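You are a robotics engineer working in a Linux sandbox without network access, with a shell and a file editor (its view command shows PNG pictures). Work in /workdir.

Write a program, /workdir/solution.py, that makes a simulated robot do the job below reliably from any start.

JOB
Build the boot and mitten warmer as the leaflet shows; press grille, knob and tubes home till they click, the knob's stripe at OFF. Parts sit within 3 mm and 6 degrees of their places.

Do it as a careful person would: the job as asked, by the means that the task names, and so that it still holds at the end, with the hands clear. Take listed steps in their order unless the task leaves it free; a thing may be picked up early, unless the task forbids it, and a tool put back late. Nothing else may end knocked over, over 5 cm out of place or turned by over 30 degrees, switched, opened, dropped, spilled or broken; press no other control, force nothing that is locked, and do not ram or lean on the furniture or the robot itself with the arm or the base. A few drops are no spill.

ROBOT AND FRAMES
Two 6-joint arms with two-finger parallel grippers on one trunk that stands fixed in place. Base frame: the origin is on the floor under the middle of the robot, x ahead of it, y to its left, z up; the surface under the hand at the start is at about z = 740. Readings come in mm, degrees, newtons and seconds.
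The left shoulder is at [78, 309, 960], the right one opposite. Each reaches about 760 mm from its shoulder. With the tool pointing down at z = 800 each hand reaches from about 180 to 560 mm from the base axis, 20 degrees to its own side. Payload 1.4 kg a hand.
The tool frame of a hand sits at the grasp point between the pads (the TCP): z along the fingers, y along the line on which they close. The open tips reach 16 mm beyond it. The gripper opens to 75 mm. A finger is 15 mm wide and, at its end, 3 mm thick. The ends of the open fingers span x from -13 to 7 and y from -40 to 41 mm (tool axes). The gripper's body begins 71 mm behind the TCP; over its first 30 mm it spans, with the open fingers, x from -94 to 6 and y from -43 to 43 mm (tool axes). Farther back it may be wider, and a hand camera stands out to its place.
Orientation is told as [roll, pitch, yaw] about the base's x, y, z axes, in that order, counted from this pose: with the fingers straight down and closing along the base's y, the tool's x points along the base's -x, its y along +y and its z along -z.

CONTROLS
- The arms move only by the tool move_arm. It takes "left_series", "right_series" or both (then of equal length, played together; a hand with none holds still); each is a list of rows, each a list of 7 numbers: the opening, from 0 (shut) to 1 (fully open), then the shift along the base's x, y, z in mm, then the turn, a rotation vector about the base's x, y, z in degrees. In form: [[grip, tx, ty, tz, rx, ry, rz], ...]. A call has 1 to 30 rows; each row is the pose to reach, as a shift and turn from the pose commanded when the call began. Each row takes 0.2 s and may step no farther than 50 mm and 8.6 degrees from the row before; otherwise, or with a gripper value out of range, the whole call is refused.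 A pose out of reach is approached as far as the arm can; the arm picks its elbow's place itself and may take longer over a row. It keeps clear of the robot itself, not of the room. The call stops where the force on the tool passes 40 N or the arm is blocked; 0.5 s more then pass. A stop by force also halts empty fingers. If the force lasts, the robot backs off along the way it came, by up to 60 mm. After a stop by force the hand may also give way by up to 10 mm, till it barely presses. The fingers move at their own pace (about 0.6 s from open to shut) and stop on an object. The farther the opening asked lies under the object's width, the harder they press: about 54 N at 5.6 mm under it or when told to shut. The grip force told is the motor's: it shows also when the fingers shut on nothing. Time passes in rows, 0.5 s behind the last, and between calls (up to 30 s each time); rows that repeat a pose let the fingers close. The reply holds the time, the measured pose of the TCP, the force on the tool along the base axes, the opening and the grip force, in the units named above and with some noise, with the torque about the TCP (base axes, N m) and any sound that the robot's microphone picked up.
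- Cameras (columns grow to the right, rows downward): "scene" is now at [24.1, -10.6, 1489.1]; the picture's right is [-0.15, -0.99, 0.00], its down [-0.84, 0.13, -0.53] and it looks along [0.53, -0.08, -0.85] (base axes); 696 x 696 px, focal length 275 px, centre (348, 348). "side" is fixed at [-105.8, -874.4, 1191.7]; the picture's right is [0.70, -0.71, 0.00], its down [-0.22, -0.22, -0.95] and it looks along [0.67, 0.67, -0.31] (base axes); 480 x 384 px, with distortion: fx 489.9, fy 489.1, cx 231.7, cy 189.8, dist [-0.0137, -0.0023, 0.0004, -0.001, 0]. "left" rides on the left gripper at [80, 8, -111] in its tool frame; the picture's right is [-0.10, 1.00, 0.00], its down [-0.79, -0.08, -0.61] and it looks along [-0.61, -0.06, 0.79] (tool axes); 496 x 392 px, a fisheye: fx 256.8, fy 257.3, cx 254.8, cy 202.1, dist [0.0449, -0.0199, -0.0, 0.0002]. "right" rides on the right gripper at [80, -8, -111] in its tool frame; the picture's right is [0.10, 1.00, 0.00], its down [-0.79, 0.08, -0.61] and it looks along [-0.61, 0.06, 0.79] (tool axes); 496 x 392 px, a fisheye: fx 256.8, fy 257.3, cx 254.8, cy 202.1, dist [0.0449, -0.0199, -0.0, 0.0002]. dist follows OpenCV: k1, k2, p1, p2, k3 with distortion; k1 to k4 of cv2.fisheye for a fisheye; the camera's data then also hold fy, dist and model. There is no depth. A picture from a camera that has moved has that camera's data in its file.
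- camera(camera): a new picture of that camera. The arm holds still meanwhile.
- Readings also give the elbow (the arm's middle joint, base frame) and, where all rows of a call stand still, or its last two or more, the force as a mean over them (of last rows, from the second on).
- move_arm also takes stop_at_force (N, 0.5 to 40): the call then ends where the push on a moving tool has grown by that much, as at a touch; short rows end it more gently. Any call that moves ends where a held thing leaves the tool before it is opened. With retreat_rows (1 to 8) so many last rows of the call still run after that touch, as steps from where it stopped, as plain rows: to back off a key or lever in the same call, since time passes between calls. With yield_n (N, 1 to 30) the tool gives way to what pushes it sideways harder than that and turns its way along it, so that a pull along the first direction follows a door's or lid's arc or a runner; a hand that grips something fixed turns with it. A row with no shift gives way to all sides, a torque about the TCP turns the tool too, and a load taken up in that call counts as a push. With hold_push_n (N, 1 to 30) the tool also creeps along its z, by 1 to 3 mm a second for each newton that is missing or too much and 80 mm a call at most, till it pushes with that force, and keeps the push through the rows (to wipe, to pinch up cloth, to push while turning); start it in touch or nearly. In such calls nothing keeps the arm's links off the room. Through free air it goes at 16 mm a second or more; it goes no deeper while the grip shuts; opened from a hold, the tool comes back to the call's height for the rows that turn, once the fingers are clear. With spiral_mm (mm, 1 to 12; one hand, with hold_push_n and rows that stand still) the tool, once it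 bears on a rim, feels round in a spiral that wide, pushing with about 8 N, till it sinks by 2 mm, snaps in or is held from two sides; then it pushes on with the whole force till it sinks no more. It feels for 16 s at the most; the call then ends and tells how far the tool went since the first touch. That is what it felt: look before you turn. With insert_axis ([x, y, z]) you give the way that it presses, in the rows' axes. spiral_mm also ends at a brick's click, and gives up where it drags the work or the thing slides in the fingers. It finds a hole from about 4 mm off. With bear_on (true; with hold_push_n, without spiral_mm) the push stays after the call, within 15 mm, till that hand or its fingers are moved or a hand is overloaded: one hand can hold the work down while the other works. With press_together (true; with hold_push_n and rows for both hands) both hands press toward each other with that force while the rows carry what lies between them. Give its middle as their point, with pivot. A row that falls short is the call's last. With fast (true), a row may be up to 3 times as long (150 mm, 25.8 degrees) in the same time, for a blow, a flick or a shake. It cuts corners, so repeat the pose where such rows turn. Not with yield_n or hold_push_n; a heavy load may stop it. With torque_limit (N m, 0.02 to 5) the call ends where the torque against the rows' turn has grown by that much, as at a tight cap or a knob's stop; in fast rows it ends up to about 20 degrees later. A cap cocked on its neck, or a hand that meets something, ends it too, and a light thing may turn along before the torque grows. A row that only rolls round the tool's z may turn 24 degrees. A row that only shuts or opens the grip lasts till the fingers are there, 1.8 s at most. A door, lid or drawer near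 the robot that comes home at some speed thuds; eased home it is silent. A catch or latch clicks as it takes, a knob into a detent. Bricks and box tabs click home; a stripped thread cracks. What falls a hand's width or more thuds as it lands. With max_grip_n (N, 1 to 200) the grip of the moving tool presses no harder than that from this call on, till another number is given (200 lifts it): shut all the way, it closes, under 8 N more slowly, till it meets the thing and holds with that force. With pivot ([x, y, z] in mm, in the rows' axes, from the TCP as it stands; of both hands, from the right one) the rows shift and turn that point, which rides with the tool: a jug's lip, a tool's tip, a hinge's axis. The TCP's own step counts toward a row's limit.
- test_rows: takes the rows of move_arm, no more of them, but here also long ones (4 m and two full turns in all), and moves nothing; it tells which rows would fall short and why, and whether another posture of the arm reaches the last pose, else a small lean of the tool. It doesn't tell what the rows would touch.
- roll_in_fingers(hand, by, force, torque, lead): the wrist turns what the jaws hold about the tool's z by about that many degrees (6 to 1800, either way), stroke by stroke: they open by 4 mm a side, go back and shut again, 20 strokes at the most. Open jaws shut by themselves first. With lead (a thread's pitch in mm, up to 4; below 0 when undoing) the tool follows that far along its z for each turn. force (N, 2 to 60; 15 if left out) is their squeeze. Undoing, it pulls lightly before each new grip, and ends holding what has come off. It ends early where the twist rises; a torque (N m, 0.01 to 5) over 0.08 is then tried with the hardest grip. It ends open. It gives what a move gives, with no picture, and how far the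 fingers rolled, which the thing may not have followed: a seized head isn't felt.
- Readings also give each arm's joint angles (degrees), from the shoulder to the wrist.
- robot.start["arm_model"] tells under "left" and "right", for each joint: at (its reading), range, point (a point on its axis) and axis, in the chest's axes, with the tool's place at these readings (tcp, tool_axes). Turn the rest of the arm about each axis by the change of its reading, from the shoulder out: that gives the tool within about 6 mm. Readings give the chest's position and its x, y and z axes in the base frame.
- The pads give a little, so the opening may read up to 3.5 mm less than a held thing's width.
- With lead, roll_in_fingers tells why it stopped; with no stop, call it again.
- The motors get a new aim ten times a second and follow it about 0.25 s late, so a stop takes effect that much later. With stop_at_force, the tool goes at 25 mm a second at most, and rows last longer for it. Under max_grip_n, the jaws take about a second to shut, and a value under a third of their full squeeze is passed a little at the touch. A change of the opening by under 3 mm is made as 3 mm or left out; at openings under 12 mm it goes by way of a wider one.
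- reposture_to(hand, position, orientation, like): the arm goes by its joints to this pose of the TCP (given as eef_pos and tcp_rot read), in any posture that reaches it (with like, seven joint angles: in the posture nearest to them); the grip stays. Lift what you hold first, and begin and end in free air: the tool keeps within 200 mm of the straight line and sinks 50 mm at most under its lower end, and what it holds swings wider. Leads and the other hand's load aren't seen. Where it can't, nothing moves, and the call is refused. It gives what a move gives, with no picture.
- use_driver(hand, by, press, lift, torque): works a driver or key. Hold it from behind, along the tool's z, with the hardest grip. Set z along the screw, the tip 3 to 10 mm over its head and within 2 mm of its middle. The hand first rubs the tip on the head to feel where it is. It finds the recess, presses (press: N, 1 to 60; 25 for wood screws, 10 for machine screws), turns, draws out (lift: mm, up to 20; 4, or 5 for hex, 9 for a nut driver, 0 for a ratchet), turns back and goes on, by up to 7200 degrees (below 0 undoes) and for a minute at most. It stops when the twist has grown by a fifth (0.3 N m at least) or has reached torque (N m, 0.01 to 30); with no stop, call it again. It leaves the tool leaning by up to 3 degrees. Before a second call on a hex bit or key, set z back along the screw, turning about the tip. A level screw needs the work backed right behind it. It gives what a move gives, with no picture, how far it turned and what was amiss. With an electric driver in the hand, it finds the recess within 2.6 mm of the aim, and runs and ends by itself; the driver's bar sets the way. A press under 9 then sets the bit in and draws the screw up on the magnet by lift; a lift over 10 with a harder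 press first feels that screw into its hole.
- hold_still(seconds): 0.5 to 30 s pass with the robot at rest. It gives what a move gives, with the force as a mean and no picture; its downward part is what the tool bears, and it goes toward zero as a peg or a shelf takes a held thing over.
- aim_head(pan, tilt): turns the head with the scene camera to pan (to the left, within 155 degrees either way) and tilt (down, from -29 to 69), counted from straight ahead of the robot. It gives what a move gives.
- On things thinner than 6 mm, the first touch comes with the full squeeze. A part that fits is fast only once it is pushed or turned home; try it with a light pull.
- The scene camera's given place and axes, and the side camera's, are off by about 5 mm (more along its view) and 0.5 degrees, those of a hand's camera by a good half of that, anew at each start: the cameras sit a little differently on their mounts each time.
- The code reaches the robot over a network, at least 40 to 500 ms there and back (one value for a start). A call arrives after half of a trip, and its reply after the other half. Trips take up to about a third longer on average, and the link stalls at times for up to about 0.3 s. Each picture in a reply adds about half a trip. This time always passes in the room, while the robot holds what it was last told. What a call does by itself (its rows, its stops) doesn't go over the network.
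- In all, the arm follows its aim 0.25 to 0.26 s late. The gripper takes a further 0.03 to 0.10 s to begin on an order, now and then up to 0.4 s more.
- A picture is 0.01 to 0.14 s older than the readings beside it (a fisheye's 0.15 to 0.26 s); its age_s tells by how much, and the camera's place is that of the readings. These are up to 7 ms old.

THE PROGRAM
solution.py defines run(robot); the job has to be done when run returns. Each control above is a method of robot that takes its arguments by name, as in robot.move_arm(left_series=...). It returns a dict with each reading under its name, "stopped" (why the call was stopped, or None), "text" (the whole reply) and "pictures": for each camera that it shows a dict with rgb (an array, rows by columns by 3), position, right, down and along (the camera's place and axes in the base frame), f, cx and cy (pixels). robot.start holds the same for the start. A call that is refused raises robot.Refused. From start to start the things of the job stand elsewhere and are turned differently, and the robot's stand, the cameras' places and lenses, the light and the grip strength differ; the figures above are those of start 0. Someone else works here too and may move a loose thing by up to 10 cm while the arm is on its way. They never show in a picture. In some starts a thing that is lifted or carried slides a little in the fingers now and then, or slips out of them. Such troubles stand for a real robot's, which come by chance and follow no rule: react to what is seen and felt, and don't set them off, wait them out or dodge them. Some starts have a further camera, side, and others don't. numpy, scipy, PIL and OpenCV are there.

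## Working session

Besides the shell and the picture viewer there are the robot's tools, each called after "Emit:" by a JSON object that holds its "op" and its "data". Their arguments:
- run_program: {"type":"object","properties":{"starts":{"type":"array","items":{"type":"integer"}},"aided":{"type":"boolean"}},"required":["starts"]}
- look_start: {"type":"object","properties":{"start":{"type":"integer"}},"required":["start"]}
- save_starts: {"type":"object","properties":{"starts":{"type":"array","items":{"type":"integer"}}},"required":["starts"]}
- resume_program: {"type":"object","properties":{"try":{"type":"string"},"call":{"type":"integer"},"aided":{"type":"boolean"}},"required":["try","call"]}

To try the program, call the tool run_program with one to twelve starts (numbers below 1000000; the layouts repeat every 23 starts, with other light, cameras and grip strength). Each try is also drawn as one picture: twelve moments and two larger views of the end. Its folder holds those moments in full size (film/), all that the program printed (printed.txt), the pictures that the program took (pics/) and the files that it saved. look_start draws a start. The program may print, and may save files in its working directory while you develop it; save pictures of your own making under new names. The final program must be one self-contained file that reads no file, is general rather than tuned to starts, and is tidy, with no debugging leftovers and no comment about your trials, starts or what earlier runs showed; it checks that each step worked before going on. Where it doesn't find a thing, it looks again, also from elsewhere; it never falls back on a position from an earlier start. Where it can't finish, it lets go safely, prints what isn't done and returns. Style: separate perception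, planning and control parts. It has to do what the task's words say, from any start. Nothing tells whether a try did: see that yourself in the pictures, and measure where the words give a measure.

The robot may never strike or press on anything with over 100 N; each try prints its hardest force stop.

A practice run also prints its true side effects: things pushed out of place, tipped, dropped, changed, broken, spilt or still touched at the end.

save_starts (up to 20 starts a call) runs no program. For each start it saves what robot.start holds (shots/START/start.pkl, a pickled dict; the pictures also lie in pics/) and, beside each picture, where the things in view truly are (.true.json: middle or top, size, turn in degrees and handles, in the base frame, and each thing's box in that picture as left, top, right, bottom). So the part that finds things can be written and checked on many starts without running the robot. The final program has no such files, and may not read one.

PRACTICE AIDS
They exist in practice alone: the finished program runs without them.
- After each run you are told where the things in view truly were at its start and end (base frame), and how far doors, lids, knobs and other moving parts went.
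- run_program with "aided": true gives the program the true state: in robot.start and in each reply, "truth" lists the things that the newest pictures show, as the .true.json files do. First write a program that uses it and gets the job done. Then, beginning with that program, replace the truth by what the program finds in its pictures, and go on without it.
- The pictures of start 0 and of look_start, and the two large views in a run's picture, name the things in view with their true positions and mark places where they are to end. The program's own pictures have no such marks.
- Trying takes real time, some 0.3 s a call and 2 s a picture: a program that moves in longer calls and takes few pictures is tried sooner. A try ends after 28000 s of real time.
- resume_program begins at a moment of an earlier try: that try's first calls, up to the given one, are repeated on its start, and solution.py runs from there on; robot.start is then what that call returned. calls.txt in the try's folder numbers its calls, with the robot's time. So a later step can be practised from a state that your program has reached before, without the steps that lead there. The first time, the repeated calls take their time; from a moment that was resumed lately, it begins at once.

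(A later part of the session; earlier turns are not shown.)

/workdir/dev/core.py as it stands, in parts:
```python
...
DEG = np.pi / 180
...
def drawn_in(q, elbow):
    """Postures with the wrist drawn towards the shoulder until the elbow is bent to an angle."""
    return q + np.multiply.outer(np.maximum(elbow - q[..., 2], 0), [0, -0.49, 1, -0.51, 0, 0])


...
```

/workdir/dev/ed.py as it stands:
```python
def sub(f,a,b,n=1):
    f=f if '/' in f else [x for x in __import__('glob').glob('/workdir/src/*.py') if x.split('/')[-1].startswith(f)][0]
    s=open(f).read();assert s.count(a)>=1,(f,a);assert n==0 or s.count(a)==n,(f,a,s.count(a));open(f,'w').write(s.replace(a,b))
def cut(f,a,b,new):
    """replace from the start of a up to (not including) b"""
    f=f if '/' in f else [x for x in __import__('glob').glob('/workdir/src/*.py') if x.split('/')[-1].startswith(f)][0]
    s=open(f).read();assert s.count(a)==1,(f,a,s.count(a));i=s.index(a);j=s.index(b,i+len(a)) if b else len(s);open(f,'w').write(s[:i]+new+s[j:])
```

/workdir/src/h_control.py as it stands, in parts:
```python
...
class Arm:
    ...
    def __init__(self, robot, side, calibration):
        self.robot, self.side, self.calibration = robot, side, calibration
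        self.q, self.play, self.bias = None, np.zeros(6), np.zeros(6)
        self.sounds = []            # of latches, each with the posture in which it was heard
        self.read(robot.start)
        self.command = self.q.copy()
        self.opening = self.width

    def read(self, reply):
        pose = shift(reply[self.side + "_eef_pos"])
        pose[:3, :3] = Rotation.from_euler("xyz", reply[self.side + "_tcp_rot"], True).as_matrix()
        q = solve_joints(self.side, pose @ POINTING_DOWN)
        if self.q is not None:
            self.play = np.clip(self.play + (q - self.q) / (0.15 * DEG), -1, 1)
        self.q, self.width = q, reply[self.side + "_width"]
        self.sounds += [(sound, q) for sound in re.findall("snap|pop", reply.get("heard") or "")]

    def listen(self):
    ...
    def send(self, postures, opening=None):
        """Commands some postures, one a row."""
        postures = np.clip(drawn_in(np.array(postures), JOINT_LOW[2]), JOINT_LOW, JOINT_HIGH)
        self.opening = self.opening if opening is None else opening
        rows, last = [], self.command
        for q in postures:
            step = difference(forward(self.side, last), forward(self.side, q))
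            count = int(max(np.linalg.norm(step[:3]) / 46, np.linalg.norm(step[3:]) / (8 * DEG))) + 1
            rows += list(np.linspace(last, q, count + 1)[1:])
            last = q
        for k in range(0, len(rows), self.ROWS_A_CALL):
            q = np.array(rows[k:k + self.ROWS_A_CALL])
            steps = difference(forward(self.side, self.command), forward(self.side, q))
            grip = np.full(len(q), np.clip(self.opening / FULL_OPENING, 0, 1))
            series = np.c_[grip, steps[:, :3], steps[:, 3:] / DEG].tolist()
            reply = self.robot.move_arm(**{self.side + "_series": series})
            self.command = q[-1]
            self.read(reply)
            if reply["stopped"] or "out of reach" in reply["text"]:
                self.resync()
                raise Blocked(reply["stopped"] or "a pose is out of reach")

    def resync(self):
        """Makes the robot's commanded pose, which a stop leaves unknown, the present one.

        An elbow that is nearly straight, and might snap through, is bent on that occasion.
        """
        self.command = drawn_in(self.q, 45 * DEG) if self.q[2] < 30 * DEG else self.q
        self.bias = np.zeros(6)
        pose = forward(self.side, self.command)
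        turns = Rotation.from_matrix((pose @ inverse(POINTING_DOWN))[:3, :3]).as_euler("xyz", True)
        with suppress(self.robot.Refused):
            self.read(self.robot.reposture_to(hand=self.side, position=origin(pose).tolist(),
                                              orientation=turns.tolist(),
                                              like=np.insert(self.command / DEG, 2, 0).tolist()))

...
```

```bash
cd /workdir; cat src/f_perception.py
```

```text
# ======================================================================================
# Perception: keeping the world model up to date
# ======================================================================================

BRIGHT_INSIDE = np.ones(3)


def area_around(point, reach):
    return np.array([point[:2] - reach, point[:2] + reach]).clip(*WORK_AREA)


def shows_top(view, pose):
    """Whether a view is steep enough for reading the stripe on the knob."""
    return unit(view.eye - origin(pose)) @ pose[:3, 2] > 0.5


def read_stripe(view, pose):
    """The knob's pose turned so that its x axis runs along the stripe; None if none is seen."""
    def paleness(frames, x, y):
        points = apply(frames, np.stack(grid(x, y, KNOB.length / 2 + 0.5), -1))
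        pixels = view.pixels(points)
        return view.sample(view.rgb, pixels)[..., 1:].mean(-1) * (1 - view.sample(view.hidden, pixels))

    guesses = pose @ turn(2, np.arange(0, 360, 3) * DEG)
    profile = paleness(guesses, np.arange(5.0, 12.5), [-0.7, 0.7]).mean(1)
    usual = np.median(profile)
    if profile.max() < 1.25 * usual + 10:
        return None
    pose = guesses[profile.argmax()]
    along, across = np.arange(4.0, 12.1), np.arange(-3.6, 3.7, 0.3)
    noise = 0.5 * view.pixel_size(origin(pose))
    for _ in range(2):
        pale = paleness(pose, along, across).reshape(len(along), -1) - usual
        pale = (pale - 0.3 * pale.max(1, keepdims=True)).clip(0) + 1e-6
        weights = np.r_[np.minimum(2 * pale.max(1) / pale.max(), 1) / noise, 1 / 0.8]
        middles = np.r_[pale @ across / pale.sum(1), 0]
        pose = pose @ turn(2, np.arctan(np.polyfit(np.r_[along, 0], middles, 1, w=weights)[0]))
    return pose


def leeway(shape, pose):
    """The covariance of a thing's pose as found from afar, given the ways in which it can lie."""
    if shape is LEAFLET:
        return variances((15, 15, 1), (0, 1, 4))
    if isinstance(shape, Block):
        return carried_over(variances((20, 6, 0.7), (0, 0, 4)), pose, origin(pose))
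    if np.abs(pose[2, 2]) > 0.9:
        return variances((6, 6, 1.5), (0.3, 0.3, 0))
    spin, slide = np.r_[0, 0, 0, pose[:3, 2]], np.r_[pose[:3, 2], 0, 0, 0] * 18 * (shape in TUBES)
    kept = np.eye(6) - np.outer(spin, spin)
    return kept @ variances((6, 6, 4), (5, 5, 6)) @ kept + np.outer(slide, slide)


class Perception:
    GOOD_MATCH = 0.4

    def __init__(self, robot, arms, world, calibration):
        self.robot, self.arms, self.world, self.calibration = robot, arms, world, calibration
        self.table_colours = {name: [] for name in ("scene", *MIRROR)}
        self.finger_looks = dict.fromkeys(MIRROR, 0)
        self.decoys = []            # shapes and poses that proved to be something else

    # ---- taking pictures ----

    def look(self, name):
        """A new view from a camera, calibrated on the base where that shows in it."""
        if name in MIRROR:
            self.arms[name].settle()
        picture = self.robot.camera(camera=name)["pictures"][name]
        if name == "scene":
            told = shift(picture["position"])
            axes = np.array([picture["right"], picture["down"], picture["along"]]).T
            told[:3, :3] = Rotation.from_matrix(axes).as_matrix()
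            camera = partial(self.calibration.scene_camera, told)
        else:
            arm = self.arms[name]
            self.calibration.note_posture(name, arm.q)
            camera = partial(self.calibration.hand_camera, name, arm.q, arm.play)
        view = View(picture, camera())
        if name in MIRROR and self.finger_looks[name] < 3:
            self.calibrate_on_fingers(view, camera, self.arms[name])
        self.hide_arms(view, name)
        colours = self.table_colours[name]
        seen = view.table_colour(self.world.solids())
        if seen is not None:
            colours.append(seen)
        view.balance(np.median(colours, 0) if colours else TABLE_RGB)
        view.shows_base = self.calibrate_on_base(view, camera, name)
        if view.shows_base and name in MIRROR:
            view.mark_rims(*BASE.contours(self.world.base.pose, view.eye))
        return view

    def hide_arms(self, view, name):
        for side, arm in self.arms.items():
            if side == name:
                Fingers(arm.width).hide(view, arm.tool())
            else:
                centres, radii = self.calibration.link_balls(side, arm.q)
                view.hide_balls(centres, radii + 15)
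                centres, radii = hand_balls(side, arm.width)
                view.hide_balls(apply(arm.tool(), centres), radii + 12)

    def calibrate_on_fingers(self, view, camera, arm):
        def appears(x):
            tool = self.calibration.tool(arm.side, arm.q, arm.play, x)
            return view.pose @ inverse(camera(x)) @ tool

        fit = fit_pose([view], Fingers(arm.width), arm.tool(), variances(5, 0.6),
                       reaches=(9, 6, 4, 2, 2), contrast=-BRIGHT_INSIDE)
        if fit.support > 0.6:
            self.calibration.observe(appears, fit.pose, fit.covariance + variances(0.3, 0.2))
            self.finger_looks[arm.side] += 1
            view.pose = camera()

    def calibrate_on_base(self, view, camera, name):
        """Corrects the calibration by how the base appears; tells whether it was seen."""
        def appears(x):
            return view.pose @ inverse(camera(x)) @ self.calibration.base(x)

        def fit_base():
            start = self.world.base.pose
            doubt = self.calibration.uncertainty(appears)
            rough = np.trace(doubt[3:, 3:]) > (1.5 * DEG) ** 2 and name in MIRROR
            if rough:
                start = self.turned_to_fit(view, start, origin(self.arms[name].tool()))
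            return fit_pose([view], BASE, start, 9 * doubt + variances(3, 0.5),
                            self.world.solids([self.world.base]), (7, 5, 3, 2, 2), BRIGHT_INSIDE)

        fit = None
        if self.world.base.pose is not None:
            points = BASE.outline(self.world.base.pose, view.eye)[0]
            steepness = unit(view.eye - origin(self.world.base.pose))[2]
            if view.sees(points, self.world.solids([self.world.base])).mean() < 0.2 or steepness < 0.2:
                return False
            fit = fit_base()
        if fit is None or fit.support < 0.5:
            if not self.find_base(view):
                return False
            fit = fit_base()
            if fit.support < 0.5:
                return False
        covariance = fit.covariance + variances(0.1, 0.03)
        if self.calibration.surprise(appears, fit.pose, covariance) > 7:
            self.calibration.doubt_base(10, 2)
        self.calibration.observe(appears, fit.pose, covariance)
        self.world.place_base(self.calibration.base())
        view.pose = camera()
        return True

    @staticmethod
    def turned_to_fit(view, pose, pivot):
        """The base's pose, turned about the hand until its outline lies on the white plate."""
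        light = cv2.GaussianBlur(view.rgb.min(2), (0, 0), 2)
        for span, step in ((7.5, 1.5), (1.5, 0.5)):
            angles = np.arange(-span, span + 0.1, step) * DEG
            turns = twist(np.stack(grid(0, 0, 0, angles, angles, angles), -1))
            poses = shift(pivot) @ turns @ shift(-pivot) @ pose
            outwards = 3 * np.cross(BASE.directions, UP)
            inner, outer = (view.pixels(apply(poses, (BASE.points + way)[::3]))
                            for way in (-outwards, outwards))
            free = (1 - view.sample(view.hidden, inner)) * (1 - view.sample(view.hidden, outer))
            steps = np.clip(view.sample(light, inner) - view.sample(light, outer), -40, 40)
            pose = poses[(steps * free).sum(1).argmax()]
        return pose

    def find_base(self, view):
        last = self.world.base.pose
        area = WORK_AREA if last is None else area_around(origin(last), 130)
        stances = BASE.stances()
        if last is not None:
            stances = stances[np.abs(wrap(heading_of(stances) - heading_of(last))) < 60 * DEG]
        score, pose = search(view, BASE, stances, self.world.spots(area, 8), view.hidden, 8)
        if score < self.GOOD_MATCH:
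            return False
        fit = fit_pose([view], BASE, pose, variances((10, 10, 0), (0, 0, 5)),
                       reaches=(8, 5, 3, 2, 2), contrast=BRIGHT_INSIDE)
        if fit.support < 0.45:
            return False
        self.calibration.move_base(BASE.on_table(fit.pose))
        if last is not None:
            self.calibration.doubt_base(15, 3)
        self.world.place_base(self.calibration.base())
        return True

    # ---- loose things ----

    def find_table(self, view):
        spots = np.stack(np.meshgrid(*(np.arange(a, b, 5) for a, b in WORK_AREA.T), TABLE_HEIGHT), -1)
        wood = view.sample(view.likeness("table") * (1 - view.hidden), view.pixels(spots[:, :, 0]))
        wood = cv2.morphologyEx(np.uint8(wood > 0.6), cv2.MORPH_OPEN, np.ones((7, 7)))
        _, labels, stats, _ = cv2.connectedComponentsWithStats(wood)
        large = 1 + np.flatnonzero(stats[1:, cv2.CC_STAT_AREA] > 1000)
        points = np.float32(spots[np.isin(labels, large)][:, 0, :2])
        if len(points):
            self.world.table_edge = cv2.approxPolyDP(cv2.convexHull(points), 6, True)[:, 0]

    def claimed(self, view, thing, on_base=False):
        """An image that marks what is hidden or is known to show something else.

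        For a thing on the base, the top of that is left free but for its holes.
        """
        base, blocked = self.world.base, np.zeros_like(view.hidden)
        if on_base:
            view.cover(blocked, apply(base.pose, filled(BASE.hulls[0])), 1)
            view.cover(blocked, apply(base.pose, BASE.points), -1)
            for hole in BASE.points[BASE.outer_count:].reshape(-1, 40, 3):
                view.cover(blocked, apply(base.pose, hole), 1)
        others = [(other.shape, other.pose)
                  for other in self.world.known([thing, base] if on_base else [thing])
                  if isinstance(thing.shape, Block) or other.shape not in (TUBE_BOARD, NOZZLE_RACK)]
        decoys = [decoy for decoy in self.decoys if decoy[0] is thing.shape and thing.pose is None]
        for shape, pose in others + decoys:
            for hull in shape.hulls:
                view.cover(blocked, apply(pose, hull if len(hull) > 8 else filled(hull)), 1)
        return np.maximum(blocked, view.hidden)

    def is_there(self, view, thing):
        """Whether a thing still is where it is believed to be; None if the view cannot tell."""
        shifts = np.stack(grid(np.arange(-8, 9, 2.0), np.arange(-8, 9, 2.0), 0), -1)
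        if view.sees(origin(thing.pose)[None] + thing.shape.seeds).mean() < 0.5:
            return None
        on_base = isinstance(thing.shape, Kind) and self.world.over_base(origin(thing.pose)[None])[0]
        blocked = self.claimed(view, thing, on_base)
        scores, shown = match(view, thing.shape, thing.pose, shifts, blocked, 1)
        if shown[len(shown) // 2] < 0.6:
            return True if scores.max() > self.GOOD_MATCH else None
        return bool(scores.max() > 0.25)

    def best_match(self, view, thing, area, fallen):
        """The best score and pose for a thing in an area; fallen, it may also be on the base."""
        shape = thing.shape
        step = 8 if not isinstance(shape, Kind) else 4 if shape in TUBES else 2.5
        spots = self.world.spots(area, step, 8)
        if view.fisheye is not None:
            spots = spots[np.linalg.norm(spots + TABLE_HEIGHT * UP - view.eye, axis=1) < 480]
        blocked = self.claimed(view, thing)
        searches = [(shape.stances(), spots, blocked, 0.0)]
        if fallen and isinstance(shape, Kind):
            spots = self.world.raised(spots)
            searches.append((shape.fallen_stances(), spots, blocked, 0.03))
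            spots, blocked = spots[self.world.over_base(spots)], self.claimed(view, thing, True)
            handicap = 0.3 if shape.colour == "grey" else 0.1
            searches += [(shape.stances(), spots, blocked, handicap),
                         (shape.fallen_stances(), spots, blocked, handicap + 0.03)]
        best = (0.0, None)
        for stances, spots, blocked, handicap in searches:
            if len(stances) and len(spots):
                score, pose = search(view, shape, stances, spots, blocked, step)
                best = (score - handicap, pose) if score - handicap > best[0] else best
        return best

    def find(self, view, thing, area, fallen=False):
        """Searches an area for a thing, also for it fallen over; tells whether it was found."""
        shape = thing.shape
        score, pose = self.best_match(view, thing, area, fallen)
        if score < (0.25 if isinstance(shape, Block) else self.GOOD_MATCH):
            return False
        if isinstance(shape, Block):
            pose = fit_widely([view], shape, pose, leeway(shape, pose), self.world.solids([thing])).pose
        elif view.fisheye is None:
            level = np.diag([1, 1, 0.3, 0.3, 0.3, 1] if isinstance(shape, Kind) else np.ones(6))
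            pose = fit_pose([view], shape, pose, level @ leeway(shape, pose) @ level,
                            self.world.solids([thing]), (3, 2, 2)).pose
        turned = read_stripe(view, pose) if shape is KNOB else None
        thing.rest_at(pose if turned is None else turned)
        thing.foot_odds = 0.0
        return True

    def take_stock(self, view, fallen=False):
        """Checks the loose things that a view shows, and searches it for moved and lost ones."""
        order = (LEAFLET, IMPELLER, KNOB, MITTEN, BOOT, GRILLE, SHORT_TUBE, LONG_TUBE, CARTRIDGE,
                 NOZZLE_RACK, TUBE_BOARD)
        things = sorted(self.world.fixtures + self.world.loose(), key=lambda t: order.index(t.shape))
        from_afar = view.fisheye is None
        moved = {thing: thing.pose for thing in things if thing.pose is not None
                 and (from_afar or np.linalg.norm(origin(thing.pose) - view.eye) < 380)
                 and self.is_there(view, thing) is False}
        for thing in moved:
            thing.pose = None
        for thing in things:
            if thing in moved:
                if not self.find(view, thing, area_around(origin(moved[thing]), 130), True):
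                    thing.pose = moved[thing]
            elif thing.pose is None and (from_afar or isinstance(thing.shape, Kind)):
                nearby = thing.last_place is not None and self.find(
                    view, thing, area_around(thing.last_place, 150), True)
                if not nearby:
                    self.find(view, thing, WORK_AREA, fallen)
        if from_afar:
            self.tell_boards_apart()

    def tell_boards_apart(self):
        """The two boards look alike from afar; the tubes' one is the one nearer to them."""
        boards = [thing for thing in self.world.fixtures if thing.shape is not LEAFLET]
        tubes = [origin(part.pose) for part in self.world.loose()
                 if part.shape in TUBES and part.pose is not None]
        if len(tubes) == 4 and all(board.pose is not None for board in boards):
            boards.sort(key=lambda board: np.linalg.norm(origin(board.pose) - np.mean(tubes, 0)))
            for board, shape in zip(boards, (TUBE_BOARD, NOZZLE_RACK)):
                board.pose, board.shape = shape.on_table(board.pose), shape

    def measure(self, view, thing):
        """Measures a loose thing from close by; tells whether it is there, None if hidden."""
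        solids, wide = self.world.solids([thing]), leeway(thing.shape, thing.pose)
        if view.trace(thing.shape, thing.pose, solids)[3] < 0.3:
            return None
        if thing.doubt is None:
            fit = fit_widely([view], thing.shape, thing.pose, wide, solids)
        else:
            fit = fit_near_or_far(view, thing.shape, thing.pose, thing.doubt, wide, solids)
        if fit.support < 0.45:
            return False
        if isinstance(thing.shape, Block):
            thing.pose = thing.shape.on_table(fit.pose)
            return True
        if thing.shape in TUBES and abs(fit.pose[2, 2]) < 0.5:
            expected, doubt = self.world.resting(thing.shape, fit.pose)
            rested = fit_pose([view], thing.shape, fit.pose, doubt, solids, (3, 2, 2), None, expected)
            fit = rested if rested.support > fit.support - 0.1 else fit
        pose = spun_like(fit.pose, thing.pose)
        if thing.shape is KNOB and shows_top(view, pose):
            pose = read_stripe(view, pose)
            if pose is None:
                return False
        thing.pose = pose
        thing.doubt = 4 * fit.covariance + variances(1.5 * view.pixel_size(origin(pose)), 0.4)
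        return True

    def study(self, view, part):
        """Measures a part, searching the view if it has moved, and then the things next to it."""
        self.take_stock(view)
        if not self.measure(view, part):
            believed, gone = part.pose, self.is_there(view, part) is False
            part.lose()
            if not (self.find(view, part, area_around(part.last_place, 130), True)
                    and self.measure(view, part)):
                if gone:
                    self.decoys.append((part.shape, believed))
                part.pose = None if gone else believed
                return False
        for thing in self.world.loose() + self.world.fixtures:
            if thing is not part and thing.pose is not None and thing.shape is not LEAFLET:
                if min(solid.distance(origin(part.pose))
                       for solid in thing.shape.solids(thing.pose)) < 110:
                    self.measure(view, thing)
        return True

    # ---- parts in the hand and on the base ----

    def measure_held(self, view, part, tool, grasps):
        """The tool's pose in the frame of the part that it holds, found near one of some
        earlier ones; None if the part is not seen."""
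        def fit_near(pose):
            near, far = (carried_over(variances((mm, 0.6, mm), (0.7, degrees, 0.7)),
                                      tool @ shift(PINCH), origin(pose))
                         for mm, degrees in ((1.3, 1.5), (6, 7)))
            return fit_near_or_far(view, part.shape, pose, near, far), pose

        fit, pose = max(map(fit_near, tool @ inverse(np.array(grasps))), key=lambda f: f[0].support)
        if fit.support < 0.45:
            return None
        pose = spun_like(fit.pose, pose)
        turned = read_stripe(view, pose) if part.shape is KNOB and shows_top(view, pose) else None
        if turned is not None and turned[:3, 0] @ pose[:3, 0] > 0.9:
            pose = turned
        return inverse(pose) @ tool

    def measure_seated(self, view, part):
        """Measures a built-in part; tells whether it is in its seat, None if the view cannot."""
        goal = spun_like(self.world.goal(part.seat), part.pose)
        solids = self.world.solids([part])
        lean = 2.5 if part.shape in TUBES and not part.clicked else 0.5
        prior = carried_over(variances((0.6, 0.6, 0.3 if part.clicked else 1.0), (lean, lean, 0)),
                             goal @ shift(0, 0, -part.shape.length / 2), origin(goal))
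        fit = fit_pose([view], part.shape, goal, prior, solids, (5, 3, 2, 2))
        if fit.visible < 0.2:
            return None
        points, pixels, normals, _ = view.trace(part.shape, fit.pose, solids)
        colour = view.likeness(SHADES.get(part.shape.colour, part.shape.colour))
        if (fit.support < 0.4 or view.sample(colour, pixels - 3 * normals).mean() < 0.5
                or difference(goal, fit.pose)[2] > 3.5):
            return False
        if part.shape in TUBES:
            part.pose = spun_like(fit.pose, part.pose)
        if part.shape is KNOB:
            top = apply(goal, 11 * spokes(16) + KNOB.length / 2 * UP)
            in_view = shows_top(view, goal) and view.sees(top, solids).all()
            turned = read_stripe(view, fit.pose) if in_view else None
            if turned is None:
                return None
            part.pose = spun_like(goal, turned)
        return True

    def find_stuck(self, view, part, seat):
        """Looks for a part that has stuck on its way into a seat; tells whether it is there."""
        pose = shift(0, 0, seat.depth / 2) @ self.world.goal(seat)
        fit = fit_widely([view], part.shape, pose, variances((1.5, 1.5, seat.depth / 2), (3, 3, 0)),
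                         self.world.solids([part]))
        part.rest_at(spun_like(fit.pose, pose))
        return fit.support > 0.6
```

```bash
cd /workdir; cat src/e_vision.py; cat dev/ed.py
```

```text
# ======================================================================================
# Perception: what one picture shows
# ======================================================================================

EDGE_BIAS = 0.4         # pixels by which blur may seem to grow or shrink a whole outline
TABLE_RGB = np.array([125.0, 97.0, 71.0])
COLOURS = {     # ranges of log lightness, log red/green and log blue/green, balanced on the table
    "white": [((5.0, 9), (-0.13, 0.12), (-0.13, 0.18))],
    "grey": [((4.47, 5.4), (-0.12, 0.11), (-0.12, 0.18))],
    "dark": [((0, 4.5), (-0.25, 0.12), (-0.15, 0.18)), ((0, 3.85), (-1, 0.3), (-1, 0.2)),
             ((0, 4.9), (-2, -0.1), (-2, -0.12))],
    "teal": [((0, 4.7), (-0.35, -0.045), (-0.2, 0.1))],
    "blue": [((0, 9), (-3, -0.22), (0.16, 3))],
    "red": [((0, 9), (0.45, 4), (-0.5, 0.2))],
    "orange": [((0, 9), (0.36, 0.9), (-4, -0.55))],
    "yellow": [((0, 9), (0.0, 0.34), (-4, -0.62))],
    "pine": [((4.72, 9), (0.1, 0.32), (-0.6, -0.3))],
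    "table": [((4.1, 5.0), (0.13, 0.34), (-0.4, -0.15))],
}
COLOURS["drab"] = COLOURS["grey"] + COLOURS["dark"] + COLOURS["teal"]
SHADES = {"grey": "drab", "dark": "drab", "teal": "drab"}       # what their edges may look like


class View:
    """A picture with the pose of its camera; `hidden` marks where it shows nothing of use."""

    def __init__(self, picture, pose):
        self.pose = pose
        self.rgb = cv2.GaussianBlur(np.float32(picture["rgb"]), (0, 0), 0.6)
        self.focal = np.array([picture["f"], picture.get("fy", picture["f"])], float)
        self.centre = np.array([picture["cx"], picture["cy"]], float)
        self.fisheye = picture["dist"] if picture.get("model") == "fisheye" else None
        self.hidden = np.ones(self.rgb.shape[:2], np.float32)
        self.hidden[3:-3, 3:-3] = 0
        if self.fisheye is not None:
            rows, columns = np.indices(self.hidden.shape)
            self.hidden[np.hypot(columns - self.centre[0], rows - self.centre[1]) > 268] = 1
        if self.fisheye is None:
            self.centre -= 0.5
        self.tones, self.warmth, self.likenesses = None, None, {}
        self.rims = np.zeros_like(self.hidden)          # marks the edges of the base's top
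        self.shows_base = False

    @property
    def eye(self):
        return origin(self.pose)

    def pixels(self, points):
        local = (points - self.eye) @ self.pose[:3, :3]
        if self.fisheye is None:
            return self.centre + self.focal * local[..., :2] / np.maximum(local[..., 2:], 1)
        off_axis = np.hypot(local[..., 0], local[..., 1]) + 1e-9
        angle = np.minimum(np.arctan2(off_axis, local[..., 2]), 1.5)
        bent = angle * np.polyval([*self.fisheye[::-1], 1], angle ** 2)
        return self.centre + self.focal * local[..., :2] * (bent / off_axis)[..., None]

    def sample(self, image, pixels):
        flat = np.float32(np.clip(pixels, -9, 2000)).reshape(-1, 2)
        padded = np.resize(flat, (len(flat) // 1000 + 1, 1000, 2))
        values = cv2.remap(image, padded, None, cv2.INTER_LINEAR, borderMode=cv2.BORDER_REPLICATE)
        return values.reshape(-1, *image.shape[2:])[:len(flat)].reshape(
            pixels.shape[:-1] + image.shape[2:])

    def pixel_size(self, point):
        """How many mm a pixel spans at a point."""
        return np.linalg.norm(point - self.eye) / self.focal[0]

    def cover(self, image, points, grown=2):
        """Marks the hull of some points in an image; with a growth under 0, clears it."""
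        hull = cv2.convexHull(np.int32(np.round(np.clip(self.pixels(points), -3000, 3000))))
        cv2.fillConvexPoly(image, hull, int(grown >= 0))
        cv2.polylines(image, [hull], True, 1, 2 * abs(grown) + 1)

    def mark_rims(self, points, directions):
        ends = np.int32(np.round(self.pixels(points[:, None] + directions[:, None] * [[-2.5], [2.5]])))
        cv2.polylines(self.rims, list(ends), False, 1, 3)

    def hide_balls(self, centres, radii):
        ahead = (centres - self.eye) @ self.pose[:3, 2]
        for pixel, depth, radius in zip(self.pixels(centres), ahead, radii):
            if depth > radius:
                size = int(self.focal[0] * radius / depth) + 2
                cv2.circle(self.hidden, tuple(int(v) for v in pixel), size, 1, -1)

    def table_colour(self, solids):
        """The colour of the bare table, or None if too little of it is in view."""
        points = np.stack(grid(np.arange(300, 720, 12), np.arange(-480, 480, 12), TABLE_HEIGHT), -1)
        colours = self.sample(self.rgb, self.pixels(points[self.sees(points, solids, 10)]))
        red, green, blue = colours.T
        colours = colours[(red > 1.1 * green) & (green > 1.1 * blue)]
        return np.median(colours, 0) if len(colours) > 150 else None

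    def balance(self, table_colour):
        balanced = self.rgb * np.float32(TABLE_RGB / table_colour)
        self.warmth = balanced[..., 0] - balanced[..., 2]
        logs = np.log(balanced + 12)
        self.tones = (logs.mean(-1), logs[..., 0] - logs[..., 1], logs[..., 2] - logs[..., 1])

    def likeness(self, colour):
        """An image of how well, from 0 to 1, each pixel matches a colour."""
        if colour not in self.likenesses:
            matches = [np.min([np.minimum(tone - low, high - tone) / blur for tone, (low, high), blur
                               in zip(self.tones, ranges, (0.25, 0.08, 0.08))], 0)
                       for ranges in COLOURS[colour]]
            self.likenesses[colour] = np.float32(np.clip(0.5 + np.max(matches, 0), 0, 1))
        return self.likenesses[colour]

    def trace(self, shape, pose, solids):
        """The points of a shape's contours that are in view, their pixels, their outward
        normals in the picture, and their share of all."""
        points, directions = shape.contours(pose, self.eye)
        seen = self.sees(points, solids) & (self.sample(self.rims, self.pixels(points)) < 0.5)
        points, pixels = points[seen], self.pixels(points[seen])
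        normals = unit(self.pixels(points + 0.1 * directions[seen]) - pixels)[:, ::-1] * [-1, 1]
        return points, pixels, normals, seen.mean()

    def sees(self, points, solids=(), margin=2.0):
        seen = self.sample(self.hidden, self.pixels(points)) < 0.01
        for solid in solids:
            outside = solid.distance(points) > margin
            seen &= ~np.where(outside, solid.hides(self.eye, points, margin),
                              solid.hides(self.eye, points, -1.5))
        return seen


def filled(corners):
    """Corner points together with points on all the lines between them."""
    corners = np.array(corners, float)
    return np.linspace(corners[:, None], corners[None, :], 6).reshape(-1, 3)


class Fingers:
    """The fingers at some opening, as the camera on their hand sees them."""

    BACK_EDGE = np.array([(-13, 0.0, 8), (-45, 1.75, -30)])         # y counts out from the pad
    OUTER_EDGE = np.array([(5.6, 3.3, 13), (5.9, 7.5, -11.7), (6.3, 19.7, -42)])
    CORNERS = [(6, 0.3, 15.5), (-7, 0, 15.5), (-13, 0, 8), (-50, 2, -36), (-94, 4, -58),
               (6, 4, -68), (6, 2.5, 15.5), (6, 22, -47), (6, 23, -68), (-94, 23, -68)]

    def __init__(self, opening):
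        self.opening = opening

    def placed(self, points, sign):
        return (np.array(points, float) + [0, self.opening / 2, 0]) * [1, sign, 1]

    def contours(self, pose, eye):
        points, directions = [], []
        for sign, (edge, sense) in itertools.product((-1, 1), ((self.BACK_EDGE, 1),
                                                               (self.OUTER_EDGE, -1))):
            line = apply(pose, self.placed(edge, sign))
            for a, b in zip(line, line[1:]):
                points.append(np.linspace(a, b, 22)[1:-1])
                directions.append(np.tile(sense * sign * unit(b - a), (20, 1)))
        return np.concatenate(points), np.concatenate(directions)

    def hide(self, view, tool):
        hulls = [self.placed(self.CORNERS, -1), self.placed(self.CORNERS, 1),
                 np.stack(grid([-94, 6], [-45, 45], [-78, -64]), -1),
                 np.stack(grid([-75, -8], [-36, 36], [-190, -78]), -1)]
        for hull in hulls:
            view.cover(view.hidden, apply(tool, filled(hull)))


def find_edges(view, pixels, normals, reach, inside):
    """The offsets along their normals of edges near some pixels, and which of them are clear.

    `inside` names the colour within the outline, or is the step in colour that leads into it.
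    """
    steps = np.arange(-reach - 1.5, reach + 1.6, 0.5)
    probes = pixels[:, None] + steps[:, None] * normals[:, None]
    colours = view.sample(view.rgb, probes)
    slopes = colours[:, :-2] - colours[:, 2:]
    steps, probes = steps[1:-1], probes[:, 1:-1]
    appeal = np.exp(-0.5 * (steps / reach) ** 2)
    if isinstance(inside, str):
        slopes = np.linalg.norm(slopes, axis=-1)
        inner, outer = (view.sample(view.likeness(inside), probes + way * normals[:, None])
                        for way in (-2, 2))
        appeal = appeal * (0.15 + inner) * (1.25 - outer) * (1 - view.sample(view.rims, probes))
    else:
        slopes = slopes @ unit(inside)
    peaks = np.zeros(slopes.shape, bool)
    peaks[:, 2:-2] = slopes[:, 2:-2] >= np.maximum(slopes[:, 1:-3], slopes[:, 3:-1])
    scores = slopes * appeal * (peaks & (slopes > 6))
    best = scores.argmax(1).clip(2)
    before, peak, after = (slopes[np.arange(len(best)), best + k] for k in (-2, 0, 2))
    offsets = steps[best] + np.clip((before - after) / (2 * (before - 2 * peak + after) - 1e-6), -1, 1)
    free = view.sample(view.hidden, pixels + offsets[:, None] * normals) < 0.01
    return offsets, (scores.max(1, initial=0) > 0.5) & free


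@dataclass
class Fit:
    pose: np.ndarray
    covariance: np.ndarray
    support: float          # the share of the visible outline that lies on an edge
    visible: float          # the share of the outline that is in view


def fit_pose(views, shape, start, prior, solids=(), reaches=(6, 4, 2, 2), contrast=None,
             expected=None):
    """Fits a shape's outline to the edges in some views.

    `prior` is the covariance of its pose about the expected one, by default about the start.
    """
    pose, expected = start, start if expected is None else expected
    trust = np.diag(np.full(7, EDGE_BIAS ** -2))
    trust[:6, :6] = np.linalg.inv(prior + variances(1e-3, 1e-4))
    for reach in reaches:
        slopes, offsets, shown, visible = [], [], 0, 0
        for view in views:
            points, pixels, normals, share = view.trace(shape, pose, solids)
            shown, visible = shown + len(points), visible + share / len(views)
            offset, clear = find_edges(view, pixels, normals, reach,
                                       SHADES.get(shape.colour, shape.colour) if contrast is None
                                       else contrast)
            moved = view.pixels(points[:, None] + 0.1 * np.eye(3)) - pixels[:, None]
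            slope = (moved * normals[:, None]).sum(-1) / 0.1
            turning = np.cross(points - origin(pose), slope)
            slopes.append(np.c_[slope, turning, np.ones(len(slope))][clear])
            offsets.append(offset[clear])
        slopes, offsets = np.concatenate(slopes), np.concatenate(offsets)
        step, pull = np.zeros(7), trust[:, :6] @ difference(pose, expected)
        for scale in reach * np.array([1, 0.5, 0.3, 0.2, 0.2]):
            weights = 1 / (1 + ((offsets - slopes @ step) / scale) ** 2) / 0.7 ** 2
            information = slopes.T @ (weights[:, None] * slopes) + trust
            step = np.linalg.solve(information, slopes.T @ (weights * offsets) + pull)
        pose = displaced(pose, step[:6])
    support = (np.abs(offsets - slopes @ step) < 0.9).sum() / max(shown, 1)
    return Fit(pose, np.linalg.inv(information)[:6, :6], support, visible)


def edge_scores(view, shape, pose, changes, solids):
    """How well a shape's contours lie on edges after each of many small changes to its pose."""
    points, _, normals, _ = view.trace(shape, pose, solids)
    pixels = view.pixels(apply(displaced(pose, changes) @ inverse(pose), points[::2]))
    inner, outer = pixels - 1.7 * normals[::2], pixels + 1.7 * normals[::2]
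    a, b = view.sample(view.rgb, inner), view.sample(view.rgb, outer)
    steps = np.minimum(np.linalg.norm(a - b, axis=-1) / (0.1 * (a + b).mean(-1) + 16), 1)
    like = view.likeness(SHADES.get(shape.colour, shape.colour))
    steps *= 0.7 + 0.3 * (view.sample(like, inner) - view.sample(like, outer))
    return (steps * (1 - view.sample(np.maximum(view.hidden, view.rims), pixels))).sum(1)


def fit_widely(views, shape, start, prior, solids=()):
    """Like `fit_pose`, from the most promising of many poses that the prior allows."""
    random = np.random.default_rng(0)
    values, vectors = np.linalg.eigh(prior)
    scale = (vectors * np.sqrt(values.clip(0))).T
    draws, starts = np.zeros((1, 6)), [start]
    for scatter, count in ((1.2, 2400), (0.3, 1200), (0.1, 600)):
        draws = np.resize(draws, (count, 6)) + scatter * random.normal(size=(count, 6))
        scores = sum(edge_scores(view, shape, start, draws @ scale, solids) for view in views)
        draws = draws[np.argsort(-scores)[:count // 30]]
        starts += list(displaced(start, draws[:2] @ scale))
    fits = [fit_pose(views, shape, pose, prior, solids, (3, 2, 2), expected=start) for pose in starts]
    trust = np.linalg.inv(prior + variances(0.5, 0.5))

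    def merit(fit):
        change = difference(start, fit.pose)
        return fit.support - 0.008 * change @ trust @ change

    return max(fits, key=merit)


def fit_near_or_far(view, shape, pose, near, far, solids=()):
    """Fits within a tight prior, unless a wide one allows a clearly better fit."""
    fit = fit_pose([view], shape, pose, near, solids, (5, 3, 2, 2))
    if fit.support < 0.75:
        wide = fit_widely([view], shape, pose, far, solids)
        if wide.support > fit.support + 0.15:
            return wide
    return fit


def silhouette(pixels, size, blur):
    """An image of the hull of some pixels, blurred as the camera would."""
    fine = np.zeros(size[::-1] * 6, np.uint8)
    cv2.fillConvexPoly(fine, cv2.convexHull(np.int32(16 * (6 * pixels + 2.5))), 1, cv2.LINE_8, 4)
    image = cv2.resize(np.float32(fine), tuple(size), interpolation=cv2.INTER_AREA)
    return cv2.GaussianBlur(image, (0, 0), blur)


def measure_chamfer(view, end):
    """How chamfered a tube's end is, from -0.5 for square to 0.5 for a foot, and its variance.

    The tube, which is less warm in colour than the wood behind it, runs along the pose's z.
    """
    def filled_in(where):
        weights = np.float32(where & free)
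        return (cv2.GaussianBlur(warmth * weights, (0, 0), 2.5)
                / (cv2.GaussianBlur(weights, (0, 0), 2.5) + 1e-6))

    hulls = [view.pixels(apply(end, turned_points(p))) for p in (Tube.SQUARE_END, Tube.FOOT)]
    corner = np.floor(hulls[0].min(0) - 12)
    size = (hulls[0].max(0) + 12 - corner).astype(int)
    pixels = corner + np.moveaxis(np.indices(size[::-1])[::-1], 0, -1)
    warmth, free = view.sample(view.warmth, pixels), view.sample(view.hidden, pixels) < 0.01
    tip, back = view.pixels(apply(end, [0 * UP, 10 * UP]))
    trust = np.diag(np.array([2, 3, 3, 0.4, 0.4]) ** -2)
    for _ in range(4):
        square, foot = (silhouette(hull - corner, size, 1.6) for hull in hulls)
        behind = filled_in(square < 0.03)
        contrast = behind - filled_in(foot > 0.97)
        band = (square > 0.03) & (foot < 0.97) & free & (contrast > 8)
        band &= (pixels - back) @ (back - tip) < 0
        if band.sum() < 60:
            return 0.0, 9.0
        model, contrast = (square + foot) / 2, contrast[band]
        misses = (behind - warmth)[band] / contrast - model[band]
        down, right = np.gradient(model)
        slopes = np.stack([foot - square, -right, -down, np.hypot(right, down),
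                           cv2.Laplacian(model, -1)], -1)[band]
        step, noise = np.zeros(5), 0.03 ** 2 + (2 / contrast) ** 2
        for _ in range(4):
            weights = 1 / (3 * noise + 1.5 * (misses - slopes @ step) ** 2)
            information = slopes.T @ (weights[:, None] * slopes) + trust
            step = np.linalg.solve(information, slopes.T @ (weights * misses))
        hulls = [hull + step[1:3] for hull in hulls]
    return step[0], np.linalg.inv(information)[0, 0]


def foot_evidence(view, tube, pose):
    """The log odds, by one view, that a tube's foot is where its pose has it."""
    ends = pose @ turn(0, [0, np.pi]) @ shift(0, 0, -tube.length / 2)
    (foot, foot_variance), (top, top_variance) = (measure_chamfer(view, end) for end in ends)
    return 1.4 * np.clip(foot - top, -0.9, 0.9) / (0.05 + 3 * (foot_variance + top_variance))


def match(view, shape, stance, shifts, blocked, slack):
    """How well a shape's colour fills its outline and ends there, for several shifts of a pose.

    Returns scores, of which 1 is the best, and the shares of the outline that are in view.
    """
    points, directions = shape.outline(stance, view.eye, 40)
    band = slack + view.pixel_size(origin(stance))
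    outwards = band * shape.outwards(points, directions, view.eye)
    probes = np.concatenate([points + outwards, points - outwards, shape.core(stance, points)])
    pixels = view.pixels(probes + shifts[:, None])
    like, free = view.sample(view.likeness(shape.colour), pixels), 1 - view.sample(blocked, pixels)
    n = len(points)
    outside = (like * free)[:, :n].sum(1) / (free[:, :n].sum(1) + 0.05 * n)
    inside = (like * free)[:, n:].sum(1) / (free[:, n:].sum(1) + 0.05 * n)
    return inside - outside, np.minimum(free[:, :n].mean(1), free[:, n:].mean(1))


def search(view, shape, stances, spots, blocked, step):
    """The best score and pose of a shape at spots a step apart, in stances given at the origin."""
    seeds = view.pixels(spots[:, None] + origin(stances[0]) + shape.seeds)
    coloured = view.sample(view.likeness(shape.colour) * (1 - blocked), seeds)
    spots = spots[coloured.mean(1) > 0.3]
    cells = np.unique(np.round(spots / 120), axis=0, return_inverse=True)[1].ravel()
    best = (0.0, None)
    for cell, stance in itertools.product(np.unique(cells), stances):
        here = spots[cells == cell]
        middle = here.mean(0)
        scores, shown = match(view, shape, shift(middle) @ stance, here - middle, blocked, step / 2)
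        scores = scores * np.clip(shown / 0.6, 0, 1)
        if scores.max() > best[0]:
            best = (scores.max(), shift(here[scores.argmax()]) @ stance)
    return best
def sub(f,a,b,n=1):
    f=f if '/' in f else [x for x in __import__('glob').glob('/workdir/src/*.py') if x.split('/')[-1].startswith(f)][0]
    s=open(f).read();assert s.count(a)>=1,(f,a);assert n==0 or s.count(a)==n,(f,a,s.count(a));open(f,'w').write(s.replace(a,b))
def cut(f,a,b,new):
    """replace from the start of a up to (not including) b"""
    f=f if '/' in f else [x for x in __import__('glob').glob('/workdir/src/*.py') if x.split('/')[-1].startswith(f)][0]
    s=open(f).read();assert s.count(a)==1,(f,a,s.count(a));i=s.index(a);j=s.index(b,i+len(a)) if b else len(s);open(f,'w').write(s[:i]+new+s[j:])
```

```bash
cd /workdir/dev; python - <<'E'
from ed import *
sub('h','''        self.q, self.width = q, reply[self.side + "_width"]
''','''        self.q, self.width = q, reply[self.side + "_width"]
        self.overstretched = reply[self.side + "_joint angles"][3] < 20
''')
cut('h','''        An elbow that is nearly straight, and might snap through''','''        self.bias = np.zeros(6)
        pose = forward''','''        An elbow that is straight, or has snapped through, is bent and raised on that occasion.
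        """
        self.command = self.q
        if self.overstretched:
            self.command = drawn_in(self.q, 75 * DEG) + np.array([0, -14, 0, 14, 0, 0]) * DEG
''')
sub('h','''        self.q, self.play, self.bias = None, np.zeros(6), np.zeros(6)
''','''        self.q, self.play, self.bias = None, np.zeros(6), np.zeros(6)
        self.width, self.overstretched = None, False
''')
sub('h','''            if reply["stopped"] or "out of reach" in reply["text"]:
''','''            if reply["stopped"] or "out of reach" in reply["text"] or self.overstretched:
''')
E
cd ..; python build.py dev/full.py; sed -n 15,85p src/h_control.py; cat dev/chk.py; cat dev/smoke.py
```

```text
    DITHER = np.array([1, 1, -1, 1, 1, 1]) * 0.5 * DEG      # shakes the joints free of friction

    def __init__(self, robot, side, calibration):
        self.robot, self.side, self.calibration = robot, side, calibration
        self.q, self.play, self.bias = None, np.zeros(6), np.zeros(6)
        self.width, self.overstretched = None, False
        self.sounds = []            # of latches, each with the posture in which it was heard
        self.read(robot.start)
        self.command = self.q.copy()
        self.opening = self.width

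    def read(self, reply):
        pose = shift(reply[self.side + "_eef_pos"])
        pose[:3, :3] = Rotation.from_euler("xyz", reply[self.side + "_tcp_rot"], True).as_matrix()
        q = solve_joints(self.side, pose @ POINTING_DOWN)
        if self.q is not None:
            self.play = np.clip(self.play + (q - self.q) / (0.15 * DEG), -1, 1)
        self.q, self.width = q, reply[self.side + "_width"]
        self.overstretched = reply[self.side + "_joint angles"][3] < 20
        self.sounds += [(sound, q) for sound in re.findall("snap|pop", reply.get("heard") or "")]

    def listen(self):
        """The sounds since the last time, each with the place of the hand."""
        sounds, self.sounds = self.sounds, []
        return [(sound, origin(self.calibration.tool(self.side, q))) for sound, q in sounds]

    def tool(self):
        return self.calibration.tool(self.side, self.q - FLEX * (self.command - self.q), self.play)

    def joints_for(self, pose):
        return self.calibration.joints(self.side, pose, self.play)

    def send(self, postures, opening=None):
        """Commands some postures, one a row."""
        postures = np.clip(drawn_in(np.array(postures), JOINT_LOW[2]), JOINT_LOW, JOINT_HIGH)
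        self.opening = self.opening if opening is None else opening
        rows, last = [], self.command
        for q in postures:
            step = difference(forward(self.side, last), forward(self.side, q))
            count = int(max(np.linalg.norm(step[:3]) / 46, np.linalg.norm(step[3:]) / (8 * DEG))) + 1
            rows += list(np.linspace(last, q, count + 1)[1:])
            last = q
        for k in range(0, len(rows), self.ROWS_A_CALL):
            q = np.array(rows[k:k + self.ROWS_A_CALL])
            steps = difference(forward(self.side, self.command), forward(self.side, q))
            grip = np.full(len(q), np.clip(self.opening / FULL_OPENING, 0, 1))
            series = np.c_[grip, steps[:, :3], steps[:, 3:] / DEG].tolist()
            reply = self.robot.move_arm(**{self.side + "_series": series})
            self.command = q[-1]
            self.read(reply)
            if reply["stopped"] or "out of reach" in reply["text"] or self.overstretched:
                self.resync()
                raise Blocked(reply["stopped"] or "a pose is out of reach")

    def resync(self):
        """Makes the robot's commanded pose, which a stop leaves unknown, the present one.

        An elbow that is straight, or has snapped through, is bent and raised on that occasion.
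        """
        self.command = self.q
        if self.overstretched:
            self.command = drawn_in(self.q, 75 * DEG) + np.array([0, -14, 0, 14, 0, 0]) * DEG
        self.bias = np.zeros(6)
        pose = forward(self.side, self.command)
        turns = Rotation.from_matrix((pose @ inverse(POINTING_DOWN))[:3, :3]).as_euler("xyz", True)
        with suppress(self.robot.Refused):
            self.read(self.robot.reposture_to(hand=self.side, position=origin(pose).tolist(),
                                              orientation=turns.tolist(),
                                              like=np.insert(self.command / DEG, 2, 0).tolist()))

    def settle(self):
"""short digest of runs: setbacks, sounds, odd fits, number of seeks, final truth check"""
import sys,re,glob
for pat in sys.argv[1:]:
  for d in sorted(glob.glob(f'/workdir/runs/{pat}*')):
    L=open(d+'/log.txt').read().splitlines();print('==',d.split('/')[-1],L[-1][:150])
    print('   seeks',sum('seek: True' in l for l in L),'failed',sum('seek: False' in l for l in L),'circles',sum(bool(re.search(r'circ [0-9]\.',l)) for l in L),'relays',sum(l.strip().endswith('put_down') for l in L),'blocked',sum('was blocked' in l for l in L))
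    for l in L:
        m=re.search(r'base True sup ([0-9.]+).*surprise ([0-9.]+)',l)
        odd=m and (float(m[1])<.7 or float(m[2])>6)
        g=re.search(r'min gap (-?\d+)',l)
        e=re.search(r'measure\w*:.*(True|sup).*ERR \[([^\]]*)\]',l)
        big=e and 'False' not in l and max(abs(float(x)) for x in e[2].split())>(4 if 'held' in l or 'seated' in l else 9)
        if odd or big or (g and int(g[1])<0) or any(k in l for k in('Setback','pop','thud','REFUSED','seek: False','press: False','Traceback','NONE','put_right','turn_to','force')) or ('TEXT' in l and 'snap' not in l): print('  ',l[:190])
"""feeds a recorded run's replies to the present code for as long as the calls agree in kind"""
from util import *
import traceback
class End(BaseException): pass
class R:
    class Refused(Exception): pass
    def __init__(s,C): s.C=C;s.start=C[0][2];s.n=0
    def __getattr__(s,name):
        def call(**kw):
            s.n+=1
            if s.n>=len(s.C) or s.n>int(sys.argv[2]) or s.C[s.n][0]!=name or set(kw)!=set(s.C[s.n][1]): raise End
            return s.C[s.n][2]
        return call
r=R(calls(sys.argv[1]));b=Builder(r)
try: b.build()
except End: pass
print('agreed up to call',r.n,'undone',len(b.undone()))
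```

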